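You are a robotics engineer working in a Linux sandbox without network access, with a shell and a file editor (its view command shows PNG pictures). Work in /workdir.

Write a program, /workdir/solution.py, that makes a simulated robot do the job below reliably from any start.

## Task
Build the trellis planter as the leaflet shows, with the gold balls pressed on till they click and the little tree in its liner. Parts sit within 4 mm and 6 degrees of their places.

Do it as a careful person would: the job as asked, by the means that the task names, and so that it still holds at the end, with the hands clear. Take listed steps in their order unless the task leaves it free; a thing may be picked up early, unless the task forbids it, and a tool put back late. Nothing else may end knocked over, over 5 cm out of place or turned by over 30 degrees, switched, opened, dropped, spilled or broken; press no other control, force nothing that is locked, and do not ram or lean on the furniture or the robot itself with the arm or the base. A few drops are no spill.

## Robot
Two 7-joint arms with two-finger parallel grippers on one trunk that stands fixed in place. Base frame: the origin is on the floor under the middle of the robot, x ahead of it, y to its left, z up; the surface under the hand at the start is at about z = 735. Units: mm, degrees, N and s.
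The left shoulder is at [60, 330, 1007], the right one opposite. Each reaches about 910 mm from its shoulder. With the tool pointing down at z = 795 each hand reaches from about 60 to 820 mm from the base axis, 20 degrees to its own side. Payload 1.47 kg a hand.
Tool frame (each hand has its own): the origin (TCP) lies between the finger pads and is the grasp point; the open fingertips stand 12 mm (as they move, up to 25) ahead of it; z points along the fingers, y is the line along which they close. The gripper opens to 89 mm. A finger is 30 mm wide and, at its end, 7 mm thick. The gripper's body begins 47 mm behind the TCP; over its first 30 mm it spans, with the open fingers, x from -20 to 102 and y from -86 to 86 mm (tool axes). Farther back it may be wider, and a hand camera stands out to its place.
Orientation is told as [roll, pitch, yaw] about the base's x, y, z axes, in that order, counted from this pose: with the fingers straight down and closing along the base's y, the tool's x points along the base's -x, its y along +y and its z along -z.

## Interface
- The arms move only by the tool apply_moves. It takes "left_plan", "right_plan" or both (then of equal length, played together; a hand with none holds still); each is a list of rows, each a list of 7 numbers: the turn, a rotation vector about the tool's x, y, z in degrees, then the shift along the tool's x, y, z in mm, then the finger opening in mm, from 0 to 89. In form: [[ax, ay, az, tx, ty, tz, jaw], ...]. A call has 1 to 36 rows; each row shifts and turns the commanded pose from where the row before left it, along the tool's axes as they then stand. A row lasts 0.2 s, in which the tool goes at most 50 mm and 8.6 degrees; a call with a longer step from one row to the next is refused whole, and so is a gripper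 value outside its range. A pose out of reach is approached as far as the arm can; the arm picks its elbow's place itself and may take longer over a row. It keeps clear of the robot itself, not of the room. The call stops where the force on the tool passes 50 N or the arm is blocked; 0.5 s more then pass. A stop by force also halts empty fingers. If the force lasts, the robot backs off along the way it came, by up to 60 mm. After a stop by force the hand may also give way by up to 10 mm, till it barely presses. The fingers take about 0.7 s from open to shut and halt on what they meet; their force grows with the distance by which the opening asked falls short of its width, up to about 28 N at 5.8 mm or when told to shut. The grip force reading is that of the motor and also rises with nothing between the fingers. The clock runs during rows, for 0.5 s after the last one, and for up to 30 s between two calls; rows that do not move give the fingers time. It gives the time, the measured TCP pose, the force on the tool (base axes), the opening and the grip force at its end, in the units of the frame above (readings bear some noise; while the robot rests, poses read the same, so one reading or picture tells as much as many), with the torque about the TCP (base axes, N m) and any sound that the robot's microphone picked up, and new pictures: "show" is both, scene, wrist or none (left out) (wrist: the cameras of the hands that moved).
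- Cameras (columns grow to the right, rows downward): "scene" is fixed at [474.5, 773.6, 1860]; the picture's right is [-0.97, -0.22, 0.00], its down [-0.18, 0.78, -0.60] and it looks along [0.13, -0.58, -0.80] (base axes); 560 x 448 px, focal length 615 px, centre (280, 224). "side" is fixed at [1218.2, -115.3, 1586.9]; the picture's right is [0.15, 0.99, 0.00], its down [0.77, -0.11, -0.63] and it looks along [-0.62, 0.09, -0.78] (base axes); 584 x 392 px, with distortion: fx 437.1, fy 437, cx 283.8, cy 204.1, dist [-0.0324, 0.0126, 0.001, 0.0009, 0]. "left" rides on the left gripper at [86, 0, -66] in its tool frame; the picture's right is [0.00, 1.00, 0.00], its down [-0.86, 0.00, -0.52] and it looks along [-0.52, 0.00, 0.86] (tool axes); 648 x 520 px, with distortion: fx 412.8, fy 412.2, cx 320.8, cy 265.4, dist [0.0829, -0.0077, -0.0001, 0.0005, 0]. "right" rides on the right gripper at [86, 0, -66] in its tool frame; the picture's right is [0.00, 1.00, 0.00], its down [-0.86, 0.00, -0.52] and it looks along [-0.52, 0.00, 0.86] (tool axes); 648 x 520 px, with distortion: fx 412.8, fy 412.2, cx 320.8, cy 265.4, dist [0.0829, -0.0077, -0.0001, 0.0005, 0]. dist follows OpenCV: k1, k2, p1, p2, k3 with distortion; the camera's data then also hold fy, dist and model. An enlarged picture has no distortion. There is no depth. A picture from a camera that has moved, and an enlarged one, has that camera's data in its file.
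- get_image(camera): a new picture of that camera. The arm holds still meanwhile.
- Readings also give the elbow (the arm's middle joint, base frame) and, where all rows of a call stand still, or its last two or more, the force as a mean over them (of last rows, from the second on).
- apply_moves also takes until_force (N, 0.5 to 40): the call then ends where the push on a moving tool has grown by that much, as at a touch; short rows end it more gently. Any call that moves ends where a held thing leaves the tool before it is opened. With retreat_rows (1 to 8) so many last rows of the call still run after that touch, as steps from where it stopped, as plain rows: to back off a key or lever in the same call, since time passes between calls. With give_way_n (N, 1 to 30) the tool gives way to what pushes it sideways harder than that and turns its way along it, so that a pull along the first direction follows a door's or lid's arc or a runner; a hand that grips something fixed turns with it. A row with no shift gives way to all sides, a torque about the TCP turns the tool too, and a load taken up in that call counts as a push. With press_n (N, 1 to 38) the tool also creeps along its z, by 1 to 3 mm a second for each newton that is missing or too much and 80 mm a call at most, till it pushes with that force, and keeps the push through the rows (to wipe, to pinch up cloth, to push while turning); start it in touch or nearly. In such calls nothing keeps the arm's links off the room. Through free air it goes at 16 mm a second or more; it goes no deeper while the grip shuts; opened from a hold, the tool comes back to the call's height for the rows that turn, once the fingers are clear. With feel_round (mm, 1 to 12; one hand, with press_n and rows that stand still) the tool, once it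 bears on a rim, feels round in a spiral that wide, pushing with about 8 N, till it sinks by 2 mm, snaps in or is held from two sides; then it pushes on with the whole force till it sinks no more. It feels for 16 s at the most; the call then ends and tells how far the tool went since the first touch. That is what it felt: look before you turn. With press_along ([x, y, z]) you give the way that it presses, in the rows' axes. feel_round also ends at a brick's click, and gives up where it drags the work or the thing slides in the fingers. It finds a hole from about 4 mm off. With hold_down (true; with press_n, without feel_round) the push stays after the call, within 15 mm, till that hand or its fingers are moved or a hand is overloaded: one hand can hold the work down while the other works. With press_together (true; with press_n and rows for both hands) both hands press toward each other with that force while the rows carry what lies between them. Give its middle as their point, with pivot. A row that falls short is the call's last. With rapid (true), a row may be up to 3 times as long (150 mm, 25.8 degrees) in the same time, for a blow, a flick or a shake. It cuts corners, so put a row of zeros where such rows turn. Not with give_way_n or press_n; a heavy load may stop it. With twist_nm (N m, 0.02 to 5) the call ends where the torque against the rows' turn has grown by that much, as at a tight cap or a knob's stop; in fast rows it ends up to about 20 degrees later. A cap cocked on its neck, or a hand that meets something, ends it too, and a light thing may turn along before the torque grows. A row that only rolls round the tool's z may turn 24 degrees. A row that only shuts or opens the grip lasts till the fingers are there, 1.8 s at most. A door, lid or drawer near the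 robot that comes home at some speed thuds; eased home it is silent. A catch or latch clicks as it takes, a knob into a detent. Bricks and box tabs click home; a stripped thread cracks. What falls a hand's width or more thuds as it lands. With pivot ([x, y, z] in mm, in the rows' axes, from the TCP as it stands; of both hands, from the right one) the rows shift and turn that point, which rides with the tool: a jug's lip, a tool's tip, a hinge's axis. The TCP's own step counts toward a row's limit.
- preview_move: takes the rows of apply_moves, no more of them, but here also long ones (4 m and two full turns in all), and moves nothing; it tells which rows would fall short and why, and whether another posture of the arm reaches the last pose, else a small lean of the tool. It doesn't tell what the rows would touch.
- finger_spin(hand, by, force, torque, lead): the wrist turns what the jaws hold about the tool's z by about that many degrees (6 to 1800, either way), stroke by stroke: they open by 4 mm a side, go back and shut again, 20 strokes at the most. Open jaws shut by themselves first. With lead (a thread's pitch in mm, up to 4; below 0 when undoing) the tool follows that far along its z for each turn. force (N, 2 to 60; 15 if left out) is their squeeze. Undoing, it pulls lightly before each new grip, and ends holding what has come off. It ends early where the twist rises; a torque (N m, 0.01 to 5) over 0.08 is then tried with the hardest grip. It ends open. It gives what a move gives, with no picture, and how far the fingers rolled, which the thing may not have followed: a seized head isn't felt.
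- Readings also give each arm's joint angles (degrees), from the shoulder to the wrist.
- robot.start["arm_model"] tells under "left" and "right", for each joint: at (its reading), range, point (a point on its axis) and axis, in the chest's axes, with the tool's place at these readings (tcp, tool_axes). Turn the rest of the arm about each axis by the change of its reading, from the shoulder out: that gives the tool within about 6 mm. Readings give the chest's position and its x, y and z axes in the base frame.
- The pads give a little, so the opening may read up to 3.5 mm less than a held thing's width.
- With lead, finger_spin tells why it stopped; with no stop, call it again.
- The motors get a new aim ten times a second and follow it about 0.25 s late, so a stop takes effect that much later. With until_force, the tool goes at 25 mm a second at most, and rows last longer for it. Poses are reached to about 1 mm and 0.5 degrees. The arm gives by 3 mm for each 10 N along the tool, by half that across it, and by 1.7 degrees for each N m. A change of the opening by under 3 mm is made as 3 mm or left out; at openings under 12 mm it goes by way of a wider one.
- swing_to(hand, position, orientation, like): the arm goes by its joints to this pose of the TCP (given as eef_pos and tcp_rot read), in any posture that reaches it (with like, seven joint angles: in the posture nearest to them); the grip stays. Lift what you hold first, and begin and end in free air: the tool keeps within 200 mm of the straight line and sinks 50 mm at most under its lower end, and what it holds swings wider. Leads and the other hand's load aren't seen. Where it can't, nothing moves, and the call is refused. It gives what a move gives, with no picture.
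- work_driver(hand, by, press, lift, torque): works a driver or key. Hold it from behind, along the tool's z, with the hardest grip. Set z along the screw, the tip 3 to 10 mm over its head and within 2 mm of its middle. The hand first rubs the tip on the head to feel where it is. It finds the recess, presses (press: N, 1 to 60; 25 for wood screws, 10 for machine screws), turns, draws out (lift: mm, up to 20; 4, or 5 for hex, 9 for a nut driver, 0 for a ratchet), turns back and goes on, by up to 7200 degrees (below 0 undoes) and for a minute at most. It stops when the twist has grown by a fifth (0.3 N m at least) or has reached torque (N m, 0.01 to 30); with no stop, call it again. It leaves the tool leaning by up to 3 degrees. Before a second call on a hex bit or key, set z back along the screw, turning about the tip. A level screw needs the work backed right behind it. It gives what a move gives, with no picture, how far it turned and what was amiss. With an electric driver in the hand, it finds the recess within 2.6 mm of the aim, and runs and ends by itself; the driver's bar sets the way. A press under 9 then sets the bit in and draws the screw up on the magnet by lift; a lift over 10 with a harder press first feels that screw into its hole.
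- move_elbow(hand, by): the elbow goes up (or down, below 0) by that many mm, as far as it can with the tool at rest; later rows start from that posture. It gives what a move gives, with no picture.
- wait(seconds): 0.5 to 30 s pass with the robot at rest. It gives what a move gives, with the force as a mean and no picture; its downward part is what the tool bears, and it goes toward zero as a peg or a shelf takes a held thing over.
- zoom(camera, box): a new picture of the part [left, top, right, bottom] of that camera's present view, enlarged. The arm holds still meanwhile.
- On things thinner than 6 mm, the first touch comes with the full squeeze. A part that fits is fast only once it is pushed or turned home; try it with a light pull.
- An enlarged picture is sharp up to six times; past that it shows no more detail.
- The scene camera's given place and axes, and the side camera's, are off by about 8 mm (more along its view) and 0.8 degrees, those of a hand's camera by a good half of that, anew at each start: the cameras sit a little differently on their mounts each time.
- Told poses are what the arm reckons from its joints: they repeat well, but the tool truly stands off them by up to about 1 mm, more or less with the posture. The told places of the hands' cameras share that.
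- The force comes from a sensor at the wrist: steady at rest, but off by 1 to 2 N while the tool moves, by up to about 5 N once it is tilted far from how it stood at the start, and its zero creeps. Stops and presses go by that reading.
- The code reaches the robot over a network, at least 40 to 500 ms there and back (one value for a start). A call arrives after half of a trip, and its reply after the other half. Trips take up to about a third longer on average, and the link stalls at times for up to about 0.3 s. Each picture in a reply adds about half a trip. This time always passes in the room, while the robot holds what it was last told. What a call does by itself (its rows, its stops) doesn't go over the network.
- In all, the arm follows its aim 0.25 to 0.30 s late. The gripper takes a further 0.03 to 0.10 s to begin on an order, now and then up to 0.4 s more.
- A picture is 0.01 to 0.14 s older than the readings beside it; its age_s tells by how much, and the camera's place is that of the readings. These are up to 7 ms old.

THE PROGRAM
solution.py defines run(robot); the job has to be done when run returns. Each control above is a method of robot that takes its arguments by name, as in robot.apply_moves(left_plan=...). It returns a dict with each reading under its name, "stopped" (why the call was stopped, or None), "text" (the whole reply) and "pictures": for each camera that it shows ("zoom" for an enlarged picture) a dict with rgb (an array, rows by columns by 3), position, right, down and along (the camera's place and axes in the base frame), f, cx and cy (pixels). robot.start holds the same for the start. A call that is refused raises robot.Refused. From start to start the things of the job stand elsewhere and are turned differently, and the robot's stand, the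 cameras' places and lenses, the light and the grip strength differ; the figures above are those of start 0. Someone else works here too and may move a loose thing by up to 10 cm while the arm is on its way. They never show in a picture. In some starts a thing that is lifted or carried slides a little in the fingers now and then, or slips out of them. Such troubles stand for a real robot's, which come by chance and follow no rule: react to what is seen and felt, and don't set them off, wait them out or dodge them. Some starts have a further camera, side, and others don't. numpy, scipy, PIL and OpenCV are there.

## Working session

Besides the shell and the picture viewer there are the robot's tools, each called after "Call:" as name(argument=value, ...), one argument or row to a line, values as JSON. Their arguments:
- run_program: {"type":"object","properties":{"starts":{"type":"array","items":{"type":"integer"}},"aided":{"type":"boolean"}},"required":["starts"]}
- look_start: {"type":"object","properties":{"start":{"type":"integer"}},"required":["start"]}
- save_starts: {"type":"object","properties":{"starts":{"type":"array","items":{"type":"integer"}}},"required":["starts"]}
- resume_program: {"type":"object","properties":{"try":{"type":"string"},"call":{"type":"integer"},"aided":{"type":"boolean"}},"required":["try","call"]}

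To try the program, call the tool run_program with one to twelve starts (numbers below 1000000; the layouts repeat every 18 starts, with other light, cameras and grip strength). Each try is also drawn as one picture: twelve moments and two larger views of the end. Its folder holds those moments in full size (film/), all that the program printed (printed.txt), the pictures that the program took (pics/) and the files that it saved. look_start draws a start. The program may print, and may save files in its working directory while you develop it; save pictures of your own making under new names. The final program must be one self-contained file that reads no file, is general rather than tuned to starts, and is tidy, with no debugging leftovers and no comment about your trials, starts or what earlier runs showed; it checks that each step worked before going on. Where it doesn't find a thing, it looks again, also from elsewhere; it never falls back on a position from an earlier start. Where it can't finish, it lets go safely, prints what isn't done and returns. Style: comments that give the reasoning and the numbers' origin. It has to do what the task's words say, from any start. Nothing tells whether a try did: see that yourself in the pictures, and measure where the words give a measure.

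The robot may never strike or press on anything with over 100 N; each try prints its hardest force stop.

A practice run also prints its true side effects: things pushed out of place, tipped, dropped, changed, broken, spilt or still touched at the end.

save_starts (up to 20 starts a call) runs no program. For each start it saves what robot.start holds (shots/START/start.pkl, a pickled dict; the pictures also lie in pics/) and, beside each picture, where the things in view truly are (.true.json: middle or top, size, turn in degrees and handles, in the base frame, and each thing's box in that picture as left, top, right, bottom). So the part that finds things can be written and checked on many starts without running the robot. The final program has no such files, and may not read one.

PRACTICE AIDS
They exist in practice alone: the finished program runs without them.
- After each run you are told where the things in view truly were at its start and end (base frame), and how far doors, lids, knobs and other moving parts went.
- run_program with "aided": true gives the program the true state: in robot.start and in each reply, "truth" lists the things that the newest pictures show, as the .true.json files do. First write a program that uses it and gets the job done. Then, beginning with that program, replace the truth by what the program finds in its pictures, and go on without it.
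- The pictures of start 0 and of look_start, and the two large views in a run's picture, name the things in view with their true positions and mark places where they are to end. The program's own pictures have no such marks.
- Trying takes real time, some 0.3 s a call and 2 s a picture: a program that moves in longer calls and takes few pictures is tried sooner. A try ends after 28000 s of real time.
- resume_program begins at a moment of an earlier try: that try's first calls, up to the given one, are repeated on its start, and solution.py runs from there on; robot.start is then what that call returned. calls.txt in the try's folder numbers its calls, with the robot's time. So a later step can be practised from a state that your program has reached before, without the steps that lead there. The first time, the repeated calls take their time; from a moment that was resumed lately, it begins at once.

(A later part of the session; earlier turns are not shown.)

```bash
cd /workdir && wc -l src/*.py dev/*.py && cat src/10_geometry.py src/20_arm.py
```

```text
    93 src/10_geometry.py
   172 src/20_arm.py
   201 src/30_parts.py
   250 src/40_plan.py
   308 src/50_vision.py
   127 src/60_find.py
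   374 src/70_job.py
    12 dev/cal.py
    22 dev/dbg.py
    71 dev/exp1.py
    14 dev/exp2.py
    27 dev/fake.py
    63 dev/hooks.py
    31 dev/lib0.py
    37 dev/lib1.py
    12 dev/mont.py
    27 dev/off.py
    15 dev/summ.py
    20 dev/t.py
     8 dev/t2.py
    24 dev/t3.py
    19 dev/t4.py
    25 dev/t5.py
    25 dev/t6.py
    36 dev/t7.py
    69 dev/v0.py
  2082 total
import itertools

import cv2
import numpy as np
from scipy import ndimage, optimize
from scipy.spatial.transform import Rotation

# --------------------------------------------------------------------------
# Poses (4 x 4 matrices, mm and degrees)
# --------------------------------------------------------------------------

UP = np.array([0.0, 0.0, 1.0])


def pose(position=(0, 0, 0), turn=(0, 0, 0)):
    """The pose with this position and this rotation vector."""
    T = np.eye(4)
    T[:3, :3] = cv2.Rodrigues(np.radians(np.array(turn, float)))[0]
    T[:3, 3] = position
    return T


def spin(angle):
    return pose(turn=(0, 0, angle))


def inverse(T):
    out = np.eye(4)
    out[:3, :3] = T[:3, :3].T
    out[:3, 3] = -T[:3, :3].T @ T[:3, 3]
    return out


def carry(T, points):
    return np.asarray(points, float) @ T[:3, :3].T + T[:3, 3]


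def shifted(T, by):
    out = T.copy()
    out[:3, 3] += by
    return out


def turned(T, turn, about):
    """T turned by a rotation vector about a point, both in T's parent frame."""
    return pose(about, turn) @ shifted(T, -np.asarray(about, float))


def turn_between(A, B):
    """The rotation vector, in the parent frame, that turns A's axes into B's."""
    return Rotation.from_matrix(B[:3, :3] @ A[:3, :3].T).as_rotvec(degrees=True)


def length(v):
    return float(np.linalg.norm(v))


def unit(v):
    v = np.asarray(v, float)
    return v / np.maximum(np.linalg.norm(v, axis=-1, keepdims=True), 1e-9)


def angle(a, b):
    return float(np.degrees(np.arccos(np.clip(unit(a) @ unit(b), -1, 1))))


def heading(v):
    return float(np.degrees(np.arctan2(v[1], v[0])))


def wrapped(a, period=360):
    return (a + period / 2) % period - period / 2


def lean_to(axis):
    """The shortest rotation vector that turns the vertical into this axis."""
    return unit([-axis[1], axis[0], 0]) * angle(UP, axis)


def levelled(T):
    """T with its z axis set upright."""
    return turned(T, -lean_to(T[:3, 2]), T[:3, 3])


FINGERS_DOWN = np.diag([-1.0, 1.0, -1.0, 1.0])   # the tool at roll, pitch, yaw 0


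def tool_pose(position, yaw, tilt=0.0, roll=0.0):
    """A tool pose from the robot's angles; tilt (its pitch) turns about the closing line."""
    return (pose(position, (0, 0, yaw)) @ pose(turn=(0, tilt, 0))
            @ pose(turn=(roll, 0, 0)) @ FINGERS_DOWN)


# --------------------------------------------------------------------------
# The arms
# --------------------------------------------------------------------------

# Link lengths, worked out from the joint points of robot.start["arm_model"].
UPPER_ARM, FOREARM, WRIST_OFFSET, HAND_LENGTH = 297.7, 351.2, 76.0, 247.0
STRETCH = 641.0         # shoulder to wrist; 8 mm short of the straight arm
WIDE_OPEN = 89.0
STILL = [0.0] * 6
CAMERA = pose((86, 0, -66), (0, -31.15, 0)) @ spin(90)   # as told, in the tool frame


class Trouble(Exception):
    """A step did not work out; the message says what was seen or felt."""


class Slipped(Trouble):
    """The hand no longer holds its part."""


def camera_at(position, yaw, tilt):
    """The tool pose that puts the hand's camera there; at a tilt of 31 it looks straight down."""
    return tool_pose(position, yaw, tilt) @ pose(-CAMERA[:3, 3])


def fingertip(opening):
    """How far the tips stand ahead of the TCP: they swing on 55 mm links from 12 to 25 mm."""
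    return float(np.sqrt(55.0 ** 2 - (opening / 2 - 9.0) ** 2)) - 30.0


class Arm:
    """One arm with its hand and camera. Both arms share one dict of the newest readings."""

    def __init__(self, robot, name, readings):
        self.robot, self.name, self.readings = robot, name, readings
        self.side = 1 if name == "left" else -1
        self.shoulder = (np.array(readings["arm_model"][name]["point"][0]) @ readings["chest axes"]
                         + readings["chest position"])
        self.ready = tool_pose(self.shoulder + [340, 90 * self.side, 70], 180)
        self.rest = self.ready          # later a pose from which it watches the planter
        self.jaw = WIDE_OPEN
        self.camera = CAMERA            # replaced by the calibration
        self.bias = np.zeros(3)         # makes the two arms agree on where the base is
        self.heard = ""

    def reading(self, what):
        return self.readings[f"{self.name}_{what}"]

    @property
    def tool(self):
        roll, pitch, yaw = self.reading("tcp_rot")
        return tool_pose(self.reading("eef_pos") + self.bias, yaw, pitch, roll)

    @property
    def force(self):
        return np.array(self.reading("contact_force"), float)

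    @property
    def width(self):
        return float(self.reading("width"))

    def posture(self, T):
        """With the elbow up: stretch, bend of the wrist, roll of the hand, wrist and elbow."""
        along = T[:3, 2]
        flange = T[:3, 3] - HAND_LENGTH * along
        fore = unit(flange - self.shoulder)
        for _ in range(3):
            outward = unit(fore - (fore @ along) * along)
            wrist = flange - WRIST_OFFSET * outward
            stretch = length(wrist - self.shoulder)
            line = (wrist - self.shoulder) / stretch
            a = min((stretch ** 2 + UPPER_ARM ** 2 - FOREARM ** 2) / (2 * stretch), UPPER_ARM)
            elbow = (self.shoulder + a * line
                     + np.sqrt(UPPER_ARM ** 2 - a * a) * unit(UP - line[2] * line))
            fore = unit(wrist - elbow)
        bend = angle(fore, along) * np.sign(outward @ (line + UP))
        return stretch, bend, heading(outward @ T[:3, :3]), wrist, elbow

    def strain(self, T):
        """0 for an easy pose, rising toward the arm's limits, infinite beyond them."""
        stretch, bend, roll, _, _ = self.posture(T)
        # A straight wrist is singular, and the last joint ends at 175 degrees.
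        if not 230 < stretch < STRETCH or not 20 < bend < 125 or abs(roll) > 150:
            return np.inf
        return (max(stretch - 610, 0) / 25 + max(35 - bend, 0) / 15
                + max(abs(roll) - 120, 0) / 30)

    def within_reach(self, T):
        """T, drawn toward the shoulder as far as the arm needs."""
        for _ in range(4):
            excess = self.posture(T)[0] - STRETCH
            if excess <= 0:
                break
            T = shifted(T, unit((self.shoulder - T[:3, 3]) * [1, 1, 0]) * (1.2 * excess + 1))
        return T

    def sweep(self, A, B):
        """Poses from A to B, with the hand rolling round the way that its last joint allows."""
        ends = []
        for T in (A, B):
            lean = lean_to(-T[:3, 2])
            yaw = heading(-(pose(turn=-lean) @ T)[:3, 0])
            near = heading(T[:3, 3] - self.shoulder) + 180 + self.posture(T)[2]
            ends.append(np.r_[T[:3, 3], lean, near + wrapped(yaw - near)])
        change = ends[1] - ends[0]
        count = int(max(length(change[:3]) / 30, length(change[3:]) / 7.5)) + 1
        steps = (ends[0] + change * (i + 1) / count for i in range(count))
        return [pose(s[:3], s[3:6]) @ spin(s[6]) @ FINGERS_DOWN for s in steps]

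    def follow(self, path, step=45.0, settle=2, **options):
        """Go through these poses, at most step mm a row. Tells why it stopped, or None.

        The rows count from the measured pose, so each move also mends what the last one missed.
        """
        rows, start = [], self.tool
        for goal in path:
            turn, shift = turn_between(start, goal), goal[:3, 3] - start[:3, 3]
            count = int(max(length(shift) / step, length(turn) / 8.4)) + 1
            for _ in range(count):
                axes = start[:3, :3]
                rows.append([*(turn @ axes / count).tolist(), *(shift @ axes / count).tolist()])
                start = shifted(turned(start, turn / count, start[:3, 3]), shift / count)
        rows += [STILL] * settle
        for first in range(0, len(rows), 36):      # a call takes 36 rows
            stopped = self.play(rows[first:first + 36], **options)
            if stopped:
                return stopped
        return None

    def play(self, rows, **options):
        plan = {f"{self.name}_plan": [[*row, self.jaw] for row in rows]}
        reply = self.robot.apply_moves(**plan, **options)
        self.readings.update(reply)
        self.heard += reply.get("heard") or ""
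        if "left the tool" in (reply["stopped"] or ""):
            raise Slipped("the part slipped out of the fingers")
        return reply["stopped"]

    def go(self, T, **options):
        return self.follow([T], **options)

    def travel(self, path, **options):
        """Follow a path that should be free, and check that the tool got to its end."""
        stopped = self.follow(path, **options)
        if not stopped and 2.5 < length((path[-1] - self.tool)[:3, 3]) < 25:
            stopped = self.go(path[-1], **options)
        if stopped or length((path[-1] - self.tool)[:3, 3]) > 4:
            raise Trouble(f"the {self.name} arm did not arrive: {stopped or 'it fell short'}")

    def set_jaw(self, opening):
        self.jaw = float(opening)
        self.play([STILL])

    def get_ready(self):
        """To the ready pose, in the elbow-up posture with the hand's roll in mid range."""
        self.readings.update(self.robot.swing_to(
            hand=self.name, position=(self.ready[:3, 3] - self.bias).tolist(),
            orientation=[0, 0, 180], like=[-15, -20, 0, 120, 0, 80, -15]))

    def look(self, around=None):
        """A picture from this hand, once it has come to rest; enlarged round some points if given."""
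        self.readings.update(self.robot.wait(seconds=0.5))
        if around is None:
            return View(self.robot.get_image(camera=self.name)["pictures"][self.name], self)
        whole = View(self.robot.start["pictures"][self.name], self)
        pixels = np.clip(whole.project(around), 0, whole.size)
        half = whole.size / 2 * np.clip((np.ptp(pixels, axis=0) / whole.size).max(), 0.25, 1)
        middle = np.clip((pixels.min(0) + pixels.max(0)) / 2, half, whole.size - half)
        corners = [round(c) for c in (*(middle - half), *(middle + half))]
        return View(self.robot.zoom(camera=self.name, box=corners)["pictures"]["zoom"], self)
```

```bash
cd /workdir && cat src/30_parts.py src/40_plan.py
```

```text
# --------------------------------------------------------------------------
# The kit. Sizes were measured in close-ups from the calibrated hand cameras.
# A part's frame has its origin in the middle of its foot and z along its axis;
# the base's lies in the middle of its top.
# --------------------------------------------------------------------------

CORNER = 58.0                       # sockets, pins and rim holes, from the middle
CORNERS = [(CORNER * a, CORNER * b) for a in (1, -1) for b in (1, -1)]
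BASE_HALF, BASE_THICK, SOCKET_HALF = 74.0, 22.0, 7.3
POST_HALF, TENON, POST_TOP, PIN_TOP = 10.5, 16.0, 116.0, 136.0
PANEL_HALF, PANEL_FACE, PANEL_TOP = 51.0, 2.3, 98.0
RIM_HALF, RIM_INNER, RIM_THICK = 72.0, 49.0, 9.0
BALL_RADIUS, BALL_MIDDLE, NECK_RADIUS = 12.0, 21.0, 7.8
LINER_RADIUS, LINER_WALL, LINER_TOP = 44.0, 3.0, 120.0
POT_RADIUS, POT_TOP, TRUNK_RADIUS, CROWN_RADIUS, CROWN_MIDDLE = 39.0, 93.0, 6.0, 28.0, 190.0
BOARD_HALF, BOARD_THICK = (175.0, 360.0), 10.0      # the board that the kit is laid out on
WALL_TOP = POST_TOP - TENON         # where the rim lies, above the base


def box(middle, half):
    return "box", np.array(middle, float), np.array(half, float)


def drum(radius, low, high):
    return "drum", np.array([0, 0, (low + high) / 2]), np.array([radius, (high - low) / 2])


def globe(radius, height):
    return "globe", np.array([0, 0, height], float), np.array([radius], float)


RIM_BAR, BAR_HALF = (RIM_HALF + RIM_INNER) / 2, (RIM_HALF - RIM_INNER) / 2
SOLIDS = {
    "base": [box((0, 0, -BASE_THICK / 2), (BASE_HALF, BASE_HALF, BASE_THICK / 2))],
    "post": [box((0, 0, TENON + WALL_TOP / 2), (POST_HALF, POST_HALF, WALL_TOP / 2)),
             drum(3.5, 0, PIN_TOP)],
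    "panel": [box((0, 0, PANEL_TOP / 2), (PANEL_HALF, PANEL_FACE, PANEL_TOP / 2))],
    "rim": [box((x * RIM_BAR, y * RIM_BAR, RIM_THICK / 2),
                (BAR_HALF if x else RIM_HALF, BAR_HALF if y else RIM_HALF, RIM_THICK / 2))
            for x, y in ((1, 0), (-1, 0), (0, 1), (0, -1))],
    "ball": [globe(BALL_RADIUS, BALL_MIDDLE), drum(NECK_RADIUS, 0, 12)],
    "liner": [drum(LINER_RADIUS, 0, LINER_TOP)],
    "tree": [drum(POT_RADIUS, 0, POT_TOP + 8), drum(TRUNK_RADIUS, 0, CROWN_MIDDLE),
             globe(CROWN_RADIUS, CROWN_MIDDLE)],
    "board": [box((0, 0, -BOARD_THICK / 2), (*BOARD_HALF, BOARD_THICK / 2))],
    "post rack": [box((0, 0, 8), (24, 24, 8))],
    "panel rack": [box((0, 0, 8), (60, 9.5, 8))],
    "rim rack": [box((0, y, -7), (76, 5, 7)) for y in (-36, 36)],
}

# Where each kind goes, in the base's frame, in the leaflet's order.
SEATS = {
    "post": [pose((x, y, -TENON)) for x, y in CORNERS],
    "panel": [spin(a) @ pose((0, CORNER, 0)) for a in (0, 90, 180, 270)],
    "rim": [pose((0, 0, WALL_TOP))],
    "ball": [pose((x, y, WALL_TOP + RIM_THICK)) for x, y in CORNERS],
    "liner": [pose()],
    "tree": [pose((0, 0, LINER_WALL))],
}
# Turns about its axis that leave a part the same (round ones: the steps that are tried).
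SAME_AFTER = {"post": 90, "panel": 180, "rim": 90, "ball": 30, "liner": 45, "tree": 30}
# Height above its seat at which a part first meets the planter.
ENTRY = {"post": TENON, "panel": WALL_TOP, "rim": PIN_TOP - POST_TOP,
         "ball": PIN_TOP - POST_TOP - RIM_THICK, "liner": WALL_TOP + RIM_THICK,
         "tree": LINER_TOP - LINER_WALL}


def middle_of(kind, T):
    """The middle of a part's main body."""
    return carry(T, SOLIDS[kind][0][1] * UP)


class Thing:
    def __init__(self, kind, T):
        self.kind, self.pose = kind, T
        self.seat = None        # its pose in the base's frame, once it is built in
        self.clicked = False    # for a ball: whether it has been pressed home

    @property
    def position(self):
        return self.pose[:3, 3]

    @property
    def tilt(self):
        return angle(self.pose[:3, 2], UP)

    @property
    def lies(self):
        return self.tilt > 45

    def distance(self, points):
        """From each point to the thing's surface, negative inside."""
        local = carry(inverse(self.pose), points)
        nearest = np.inf
        for shape, middle, half in SOLIDS[self.kind]:
            q = local - middle
            if shape == "drum":
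                q = np.stack([np.hypot(q[..., 0], q[..., 1]), q[..., 2]], -1)
            elif shape == "globe":
                q = np.linalg.norm(q, axis=-1, keepdims=True)
            q = np.abs(q) - half
            nearest = np.minimum(nearest, np.linalg.norm(np.maximum(q, 0), axis=-1)
                                 + np.minimum(q.max(-1), 0))
        return nearest


def beads(a, b, radius, count):
    """A string of spheres (x, y, z, radius) from a to b."""
    return np.c_[np.linspace(a, b, count), np.full(count, float(radius))]


def part_spheres(kind):
    """Spheres that cover a carried part."""
    if kind == "post":
        return beads((0, 0, 10), (0, 0, 122), 14, 8)
    if kind == "panel":
        return np.vstack([beads((-47, 0, z), (47, 0, z), 6, 10) for z in (4, 26, 48, 70, 92)])
    if kind == "rim":
        return np.vstack([beads(*carry(spin(a), [(-66, y, 4.5), (66, y, 4.5)]), 7, 12)
                          for a in (0, 90, 180, 270) for y in (55, 66)])
    if kind == "ball":
        return np.array([[0, 0, BALL_MIDDLE, BALL_RADIUS], [0, 0, 7, 9]])
    radius, top = (LINER_RADIUS, LINER_TOP) if kind == "liner" else (POT_RADIUS, POT_TOP)
    wall = [beads(*carry(spin(a), [(radius - 9, 0, 9), (radius - 9, 0, top - 9)]), 11, 4)
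            for a in range(0, 360, 30)]
    crown = [[0, 0, CROWN_MIDDLE, CROWN_RADIUS]] if kind == "tree" else []
    return np.vstack(wall + [[0, 0, 26, 28]] + crown)


def hand_spheres(opening):
    """Spheres that cover the fingers, and those that cover the rest of the hand.

    The sizes are the told ones, filled in from pictures that one hand took of the other.
    """
    tip, y = fingertip(opening), opening / 2
    finger = np.vstack(
        [beads((-12, y + 3.5, tip - z), (12, y + 3.5, tip - z), 3.6, 6) for z in (3.3, 9, 18, 30)]
        + [beads((-5, y + 8, tip - z), (5, y + 8, tip - z), 7, 2) for z in (17, 28)])
    link = beads((0, y + 12, tip - 43), (0, 0.73 * y + 42, tip - 68 - 0.27 * y), 13, 4)
    rest = np.vstack([link, beads((0, 14, -72), (0, 30, -72), 29, 2), [[0, 20, -115, 38]]])
    middle = np.vstack([[[88, 0, -82, 21], [58, 0, -105, 14], [-38, 0, -98, 28]],   # camera, block
                        beads((0, 0, -155), (0, 0, -250), 44, 3)])
    mirror = np.array([1, -1, 1, 1])
    return np.vstack([finger, finger * mirror]), np.vstack([rest, rest * mirror, middle])


class Grip:
    """A way to hold a part: the tool's pose in the part's frame, and the jaw's openings."""

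    def __init__(self, point, yaw, tilt, width, depth, play, aside=0.0):
        # The point lies between the pads, depth mm behind the fingertips.
        self.pose = tool_pose(point, yaw, tilt) @ pose((aside, 0, depth - fingertip(width)))
        self.point, self.tilt, self.depth = np.array(point, float), tilt, depth
        self.width, self.opening = width, min(width + 2 * play, WIDE_OPEN)
        self.release = width + 9 if play < 15 else self.opening


def depth_for(below, slant):
    """The grip depth at which a slanted fingertip's lower corner is this far below the grip point."""
    return (below - 15 * np.sin(np.radians(abs(slant)))) / np.cos(np.radians(slant))


def grips(thing):
    """All ways to hold a part.

    The tool may tilt about its closing line: the pads still lie flat on the part, and the
    arm reaches some 4 mm farther for each degree. A lying part is held slantwise, so that
    the hand stays above it both as it lies and once it is upright.
    """
    kind, all_round = thing.kind, range(0, 360, 15)
    tilts = [s * t for t in ((40, 50, 60, 70, 80) if thing.lies else (0, 10, 20, 30, 40))
             for s in ((1, -1) if t else (1,))]
    if kind == "post":
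        return [Grip((0, 0, POST_TOP - 20), yaw, tilt, 2 * POST_HALF,
                     depth_for(POST_HALF - 3, 90 - abs(tilt)) if thing.lies else 17, 6)
                for yaw in range(0, 360, 90) for tilt in tilts]
    if kind == "panel":
        return [Grip((0, 0, PANEL_TOP - 16), yaw, tilt, 2 * PANEL_FACE, 17, 10)
                for yaw in (0, 180) for tilt in tilts]
    if kind == "rim":       # across the middle of one bar
        return [Grip(carry(spin(bar), (0, RIM_BAR, RIM_THICK / 2)), bar + flip, tilt,
                     2 * BAR_HALF, depth_for(15, tilt), 5)
                for bar in range(0, 360, 90) for flip in (0, 180) for tilt in tilts]
    if kind == "ball" and thing.lies:   # near the pads' lower corner, which must clear the table
        return [Grip((0, 0, BALL_MIDDLE), yaw, tilt, 2 * BALL_RADIUS, 6, 7,
                     np.sign(tilt) * np.clip(0.3 * (62 - abs(tilt)), 0, 6))
                for yaw in all_round for tilt in tilts]
    if kind == "ball":      # the shallower grip is for a ball that stands beside the board
        return [Grip((0, 0, BALL_MIDDLE), yaw, tilt, 2 * BALL_RADIUS, depth_for(below, tilt), 7)
                for yaw in all_round for below, count in ((15, 9), (9, 3)) for tilt in tilts[:count]]
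    if kind == "liner":     # it is as wide as the open jaws, so by its wall
        return [Grip(carry(spin(at), (0, LINER_RADIUS - 1.7, LINER_TOP - 9)), at + flip, tilt,
                     LINER_WALL, 8, 7)
                for at in all_round for flip in (0, 180) for tilt in tilts[:7]]
    if thing.lies:          # by the trunk, close to the pot's weight
        return [Grip((0, 0, POT_TOP + 33), yaw, tilt, 2 * TRUNK_RADIUS, 12, 12)
                for yaw in all_round for tilt in tilts[4:]]
    # The tree hangs straight from its crown, and the hand stays clear of the planter.
    return [Grip((0, 0, CROWN_MIDDLE), yaw, tilt, 52, 16, 20) for yaw in all_round for tilt in tilts]


# --------------------------------------------------------------------------
# Keeping clear of things
# --------------------------------------------------------------------------

class Bench:
    """What is known to stand on the table, and how to move among it."""

    def __init__(self):
        self.things = []
        self.base = None
        self.table = 735.0      # as told; measured once the board is found
        self.front = 0.0        # the x at which the table begins, likewise

    def add(self, kind, T):
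        self.things.append(Thing(kind, T))
        return self.things[-1]

    def others(self, *skip):
        return [thing for thing in self.things if thing not in skip]

    def support(self, point):
        """The height of the flat surface under a point."""
        flats = self.all("board") + self.all("base")
        return max([self.table] + [flat.position[2] for flat in flats
                                   if flat.distance([*point[:2], flat.position[2] - 1]) < 0])

    def occupied(self, kind, T):
        """Whether a part at this pose would reach well into a known thing."""
        spheres = posed([T], part_spheres(kind))[0]
        return any((thing.distance(spheres[:, :3]) - spheres[:, 3]).min() < -5.5
                   for thing in self.things if thing.kind == "base" or thing.kind in SEATS)

    def all(self, kind):
        return [thing for thing in self.things if thing.kind == kind]

    def loose(self, kind):
        return [thing for thing in self.all(kind) if thing.seat is None]

    def free_seats(self, kind):
        taken = [thing.seat[:3, 3] for thing in self.all(kind) if thing.seat is not None]
        return [seat for seat in SEATS[kind] if all(length(seat[:3, 3] - p) > 10 for p in taken)]

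    def free_spots(self, thing):
        """The roomiest places on the board to stand a thing on."""
        board = self.all("board")[0]
        grid = itertools.product(*(np.arange(50 - half, half - 49, 30) for half in BOARD_HALF))
        points = carry(board.pose, [(x, y, 0) for x, y in grid])
        room = np.min([other.distance(points + 12 * UP) for other in self.others(thing, board)], 0)
        # The nearest strip carries small pegs, and the farthest is hard to reach.
        room[np.abs(points[:, 0] - board.position[0] + 20) > 90] = 0
        spots = []
        while len(spots) < 4 and room.max() > SOLIDS[thing.kind][0][2][0] + 12:
            spots.append(pose(points[room.argmax()]))
            room[np.linalg.norm(points - spots[-1][:3, 3], axis=1) < 70] = 0
        return spots

    def gaps(self, spheres, skip=None):
        """How far each sphere is from the nearest thing; exact up to 20 mm."""
        middles = spheres[..., :3]
        low, high = middles.reshape(-1, 3).min(0), middles.reshape(-1, 3).max(0)
        nearest = middles[..., 2] - self.table
        for thing in self.others(skip):
            if thing.distance(np.clip(thing.position, low, high)) < 250 or thing.kind == "board":
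                nearest = np.minimum(nearest, thing.distance(middles))
        return nearest - spheres[..., 3]

    def arm_spheres(self, arm, poses, opening):
        """For each tool pose: the fingers' spheres, and those of hand and forearm."""
        fingers, hand = (posed(poses, spheres) for spheres in hand_spheres(opening))
        forearms = [beads(*arm.posture(T)[3:], 55, 6) for T in poses]
        return fingers, np.concatenate([hand, forearms], axis=1)

    def room(self, arm, poses, opening, skip=None):
        """The least gap round the hand at these poses. Fingers are known best: the rest counts 4 less."""
        fingers, hand = self.arm_spheres(arm, poses, opening)
        return min(self.gaps(fingers, skip).min(), self.gaps(hand, skip).min() - 4)

    def route(self, arm, goal, load=None):
        """Poses that lead to goal: up, across and down, no higher than it takes.

        load is the carried thing and its pose in the tool's frame.
        """
        start = arm.tool
        lowest = max(start[2, 3], goal[2, 3])
        best, best_lack = None, np.inf
        for rise, back in sorted(itertools.product(range(0, 301, 30), (0, 80, 160)), key=sum):
            over_start, over_goal = (
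                arm.within_reach(shifted(T, UP * (lowest + rise - T[2, 3]))) for T in (start, goal))
            across = arm.sweep(over_start, over_goal)
            bow = np.sin(np.pi * np.arange(1, len(across) + 1) / len(across))
            across = [arm.within_reach(shifted(T, (-back * b, 0, 0))) for T, b in zip(across, bow)]
            # A corner is named twice, so that the lagging arm does not cut it.
            path = ([start] + arm.sweep(start, over_start) + [over_start] + across
                    + [over_goal] + arm.sweep(over_goal, goal))
            spheres = list(self.arm_spheres(arm, path, max(arm.jaw, arm.width)))
            if load:
                spheres.append(posed([T @ load[1] for T in path], part_spheres(load[0].kind)))
            gap = self.gaps(np.concatenate(spheres, axis=1), load and load[0]).min(1)
            # 20 mm all along, except near the ends, where the work itself is closer.
            wanted = np.full(len(path), 20.0)
            for end in (0, -1):
                away = [length((T - path[end])[:2, 3]) + length(turn_between(T, path[end]))
                        for T in path]
                wanted = np.minimum(wanted, min(gap[end] - 1, 8) + 0.2 * np.array(away))
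            lack = (wanted - gap).max()
            if lack < best_lack:
                best, best_lack = path[1:], lack
            if lack <= 0:
                break
        if best_lack > 8:
            raise Trouble("no clear way for the arm")
        return best


def posed(poses, spheres):
    """The spheres carried to each of the poses."""
    return np.array([np.c_[carry(T, spheres[:, :3]), spheres[:, 3]] for T in poses])


HOVER = 15.0        # a carried part is looked at this far above where it first touches


class Plan:
    """Which arm takes which thing how, and to which pose."""

    def __init__(self, arm, thing, grip, nudge, entry):
        self.arm, self.thing, self.grip, self.entry = arm, thing, grip, entry
        self.nudged = nudge is not None
        self.nudge = nudge if self.nudged else np.eye(4)
        self.held = inverse(grip.pose)      # the part in the tool's frame
        self.way_in = self.way_out = self.goal = None
        slant = angle(-self.pick[:3, 2], UP)
        # Best is an upright hand with a deep grip, which outlasts a slide in the fingers.
        self.cost = np.inf if slant > 56 else (
            (slant / 35) ** 2 + (grip.tilt / 35) ** 2 + (17 - grip.depth) / 2.5
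            + 1.5 * self.nudged + arm.strain(self.pick))
        if self.cost < np.inf:
            self.cost += max(map(arm.strain, self.lift)) / 2

    @property
    def pick(self):
        return self.thing.pose @ self.nudge @ self.grip.pose

    @property
    def lift(self):
        """The tool's poses from the pick till the part hangs free and upright."""
        part = self.thing.pose @ self.nudge
        if not self.thing.lies:
            return [shifted(self.pick, 30 * part[:3, 2])]
        # It is raised about its foot, which rises a little more than it takes to clear the table.
        turn = -lean_to(part[:3, 2])
        return [shifted(turned(self.pick, turn * share, part[:3, 3]), UP * rise)
                for share, rise in ((0.1, 8), (0.4, 18), (0.7, 24), (1, 30))]


def access(bench, arm, T, opening, rise, thing):
    """How tight it is for the hand at T and up to rise above it, and its best way in or out.

    The way, straight up or back along the fingers, always lies in the plane of the pads.
    """
    rooms = []
    for way in (-T[:3, 2], unit(UP - T[2, 1] * T[:3, 1])):
        poses = [shifted(T, UP * h) for h in np.linspace(0, rise, 2 + int(rise / 30))]
        poses += [shifted(T, way * d) for d in (12, 25, 45, 70)]
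        rooms.append((min(bench.room(arm, poses, opening, thing), 12), way))
        if rooms[0][0] == 12 or thing.kind == "tree":       # its crown may stand over the hand
            break
    room, way = max(rooms, key=lambda r: r[0])
    return (np.inf if room < 0.5 else (12 - room) / 6), way


def nudges(thing, grip):
    """Small moves of a part in its rack, in its own frame, that may make a grip possible."""
    if thing.kind == "panel":
        # In its slot (6.2 wide, 16 deep) a panel rocks by 5.5 degrees: 30 mm more reach.
        return [inverse(thing.pose) @ levelled(thing.pose) @ turned(np.eye(4), (a, 0, 0), 8 * UP)
                for a in (-5.5, 5.5)]
    if thing.kind == "rim":
        # Beside the strips that the rim lies on there is no room for a finger till it is slid over.
        return [pose(9 * unit(grip.point * [1, 1, 0]))]
    return []


def best_plan(bench, arms, thing, goal, entry):
    """The easiest way to bring a thing to goal, coming down on it from entry mm; or None."""
    plans = [Plan(arm, thing, grip, nudge, entry)
             for grip in grips(thing) for nudge in [None] + nudges(thing, grip) for arm in arms]
    best, places = None, {}
    for plan in sorted(plans, key=lambda plan: plan.cost):
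        if plan.cost >= (best.cost if best else np.inf):
            break
        tight, plan.way_in = access(bench, plan.arm, plan.pick, plan.grip.opening, 30, thing)
        plan.cost += tight if tight == np.inf else tight + choose_turn(bench, plan, goal, places)
        if plan.cost < (best.cost if best else np.inf):
            best = plan
    return best


def choose_turn(bench, plan, goal, places):
    """Of the turns at the goal that leave the part the same, give the plan the easiest.

    Returns its cost. places remembers the tool poses that were already weighed.
    """
    arm, period, grasp = plan.arm, SAME_AFTER[plan.thing.kind], inverse(plan.held)
    first = -heading(grasp[:3, 1]) if period < 90 else 0    # round parts: count from the grip
    least = np.inf
    for turn in range(0, 360, period):
        end = goal @ spin(first + turn)
        T = end @ grasp
        key = (arm.name, (T.round(2) + 0.0).tobytes())
        if key not in places:
            strain = max(arm.strain(T), arm.strain(shifted(T, UP * (plan.entry + HOVER))))
            places[key] = (strain, 0, None) if strain == np.inf else (
                strain, *access(bench, arm, T, plan.grip.release, plan.entry + HOVER, plan.thing))
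        strain, tight, way = places[key]
        if strain + tight < least:
            least, plan.goal, plan.way_out = strain + tight, end, way
    return least


def pressing_pose(arms, ball):
    """The arm, and its pose, that best sets the shut fingertips flat on top of a ball."""
    options = []
    for arm, yaw, tilt in itertools.product(arms, range(0, 360, 15), (0, 4, -4, 8, -8, 12, -12)):
        T = Grip(middle_of("ball", ball.pose), yaw, tilt, 0, -BALL_RADIUS, 0).pose
        detour = length((T - arm.tool)[:3, 3]) / 300 + length(turn_between(T, arm.tool)) / 300
        options.append((arm.strain(shifted(T, 12 * UP)) + (tilt / 6) ** 2 + detour, arm, T))
    cost, arm, T = min(options, key=lambda option: option[0])
    if cost == np.inf:
        raise Trouble("neither hand reaches the top of a ball")
    return arm, T


def next_plan(bench, arms, kind):
    """The next move for a kind of part: to a free seat, else to a spot for a new grip."""
    things, seats = bench.loose(kind), bench.free_seats(kind)
    table = [[best_plan(bench, arms, thing, bench.base.pose @ seat, ENTRY[kind]) for seat in seats]
             for thing in things]
    # Parts are paired with seats as a whole, so that no part is left with a seat it can't reach.
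    pairings = [[row[j] for row, j in zip(table, order)]
                for order in itertools.permutations(range(len(seats)))]
    plans = min(pairings, key=lambda plans: sum(plan.cost if plan else 99 for plan in plans))
    if not any(plans):
        plans = [best_plan(bench, arms, thing, spot, 0)
                 for thing in things for spot in bench.free_spots(thing)]
    if not any(plans):
        raise Trouble(f"neither hand can take a {kind} from where it is")
    return min(filter(None, plans), key=lambda plan: plan.cost)
```

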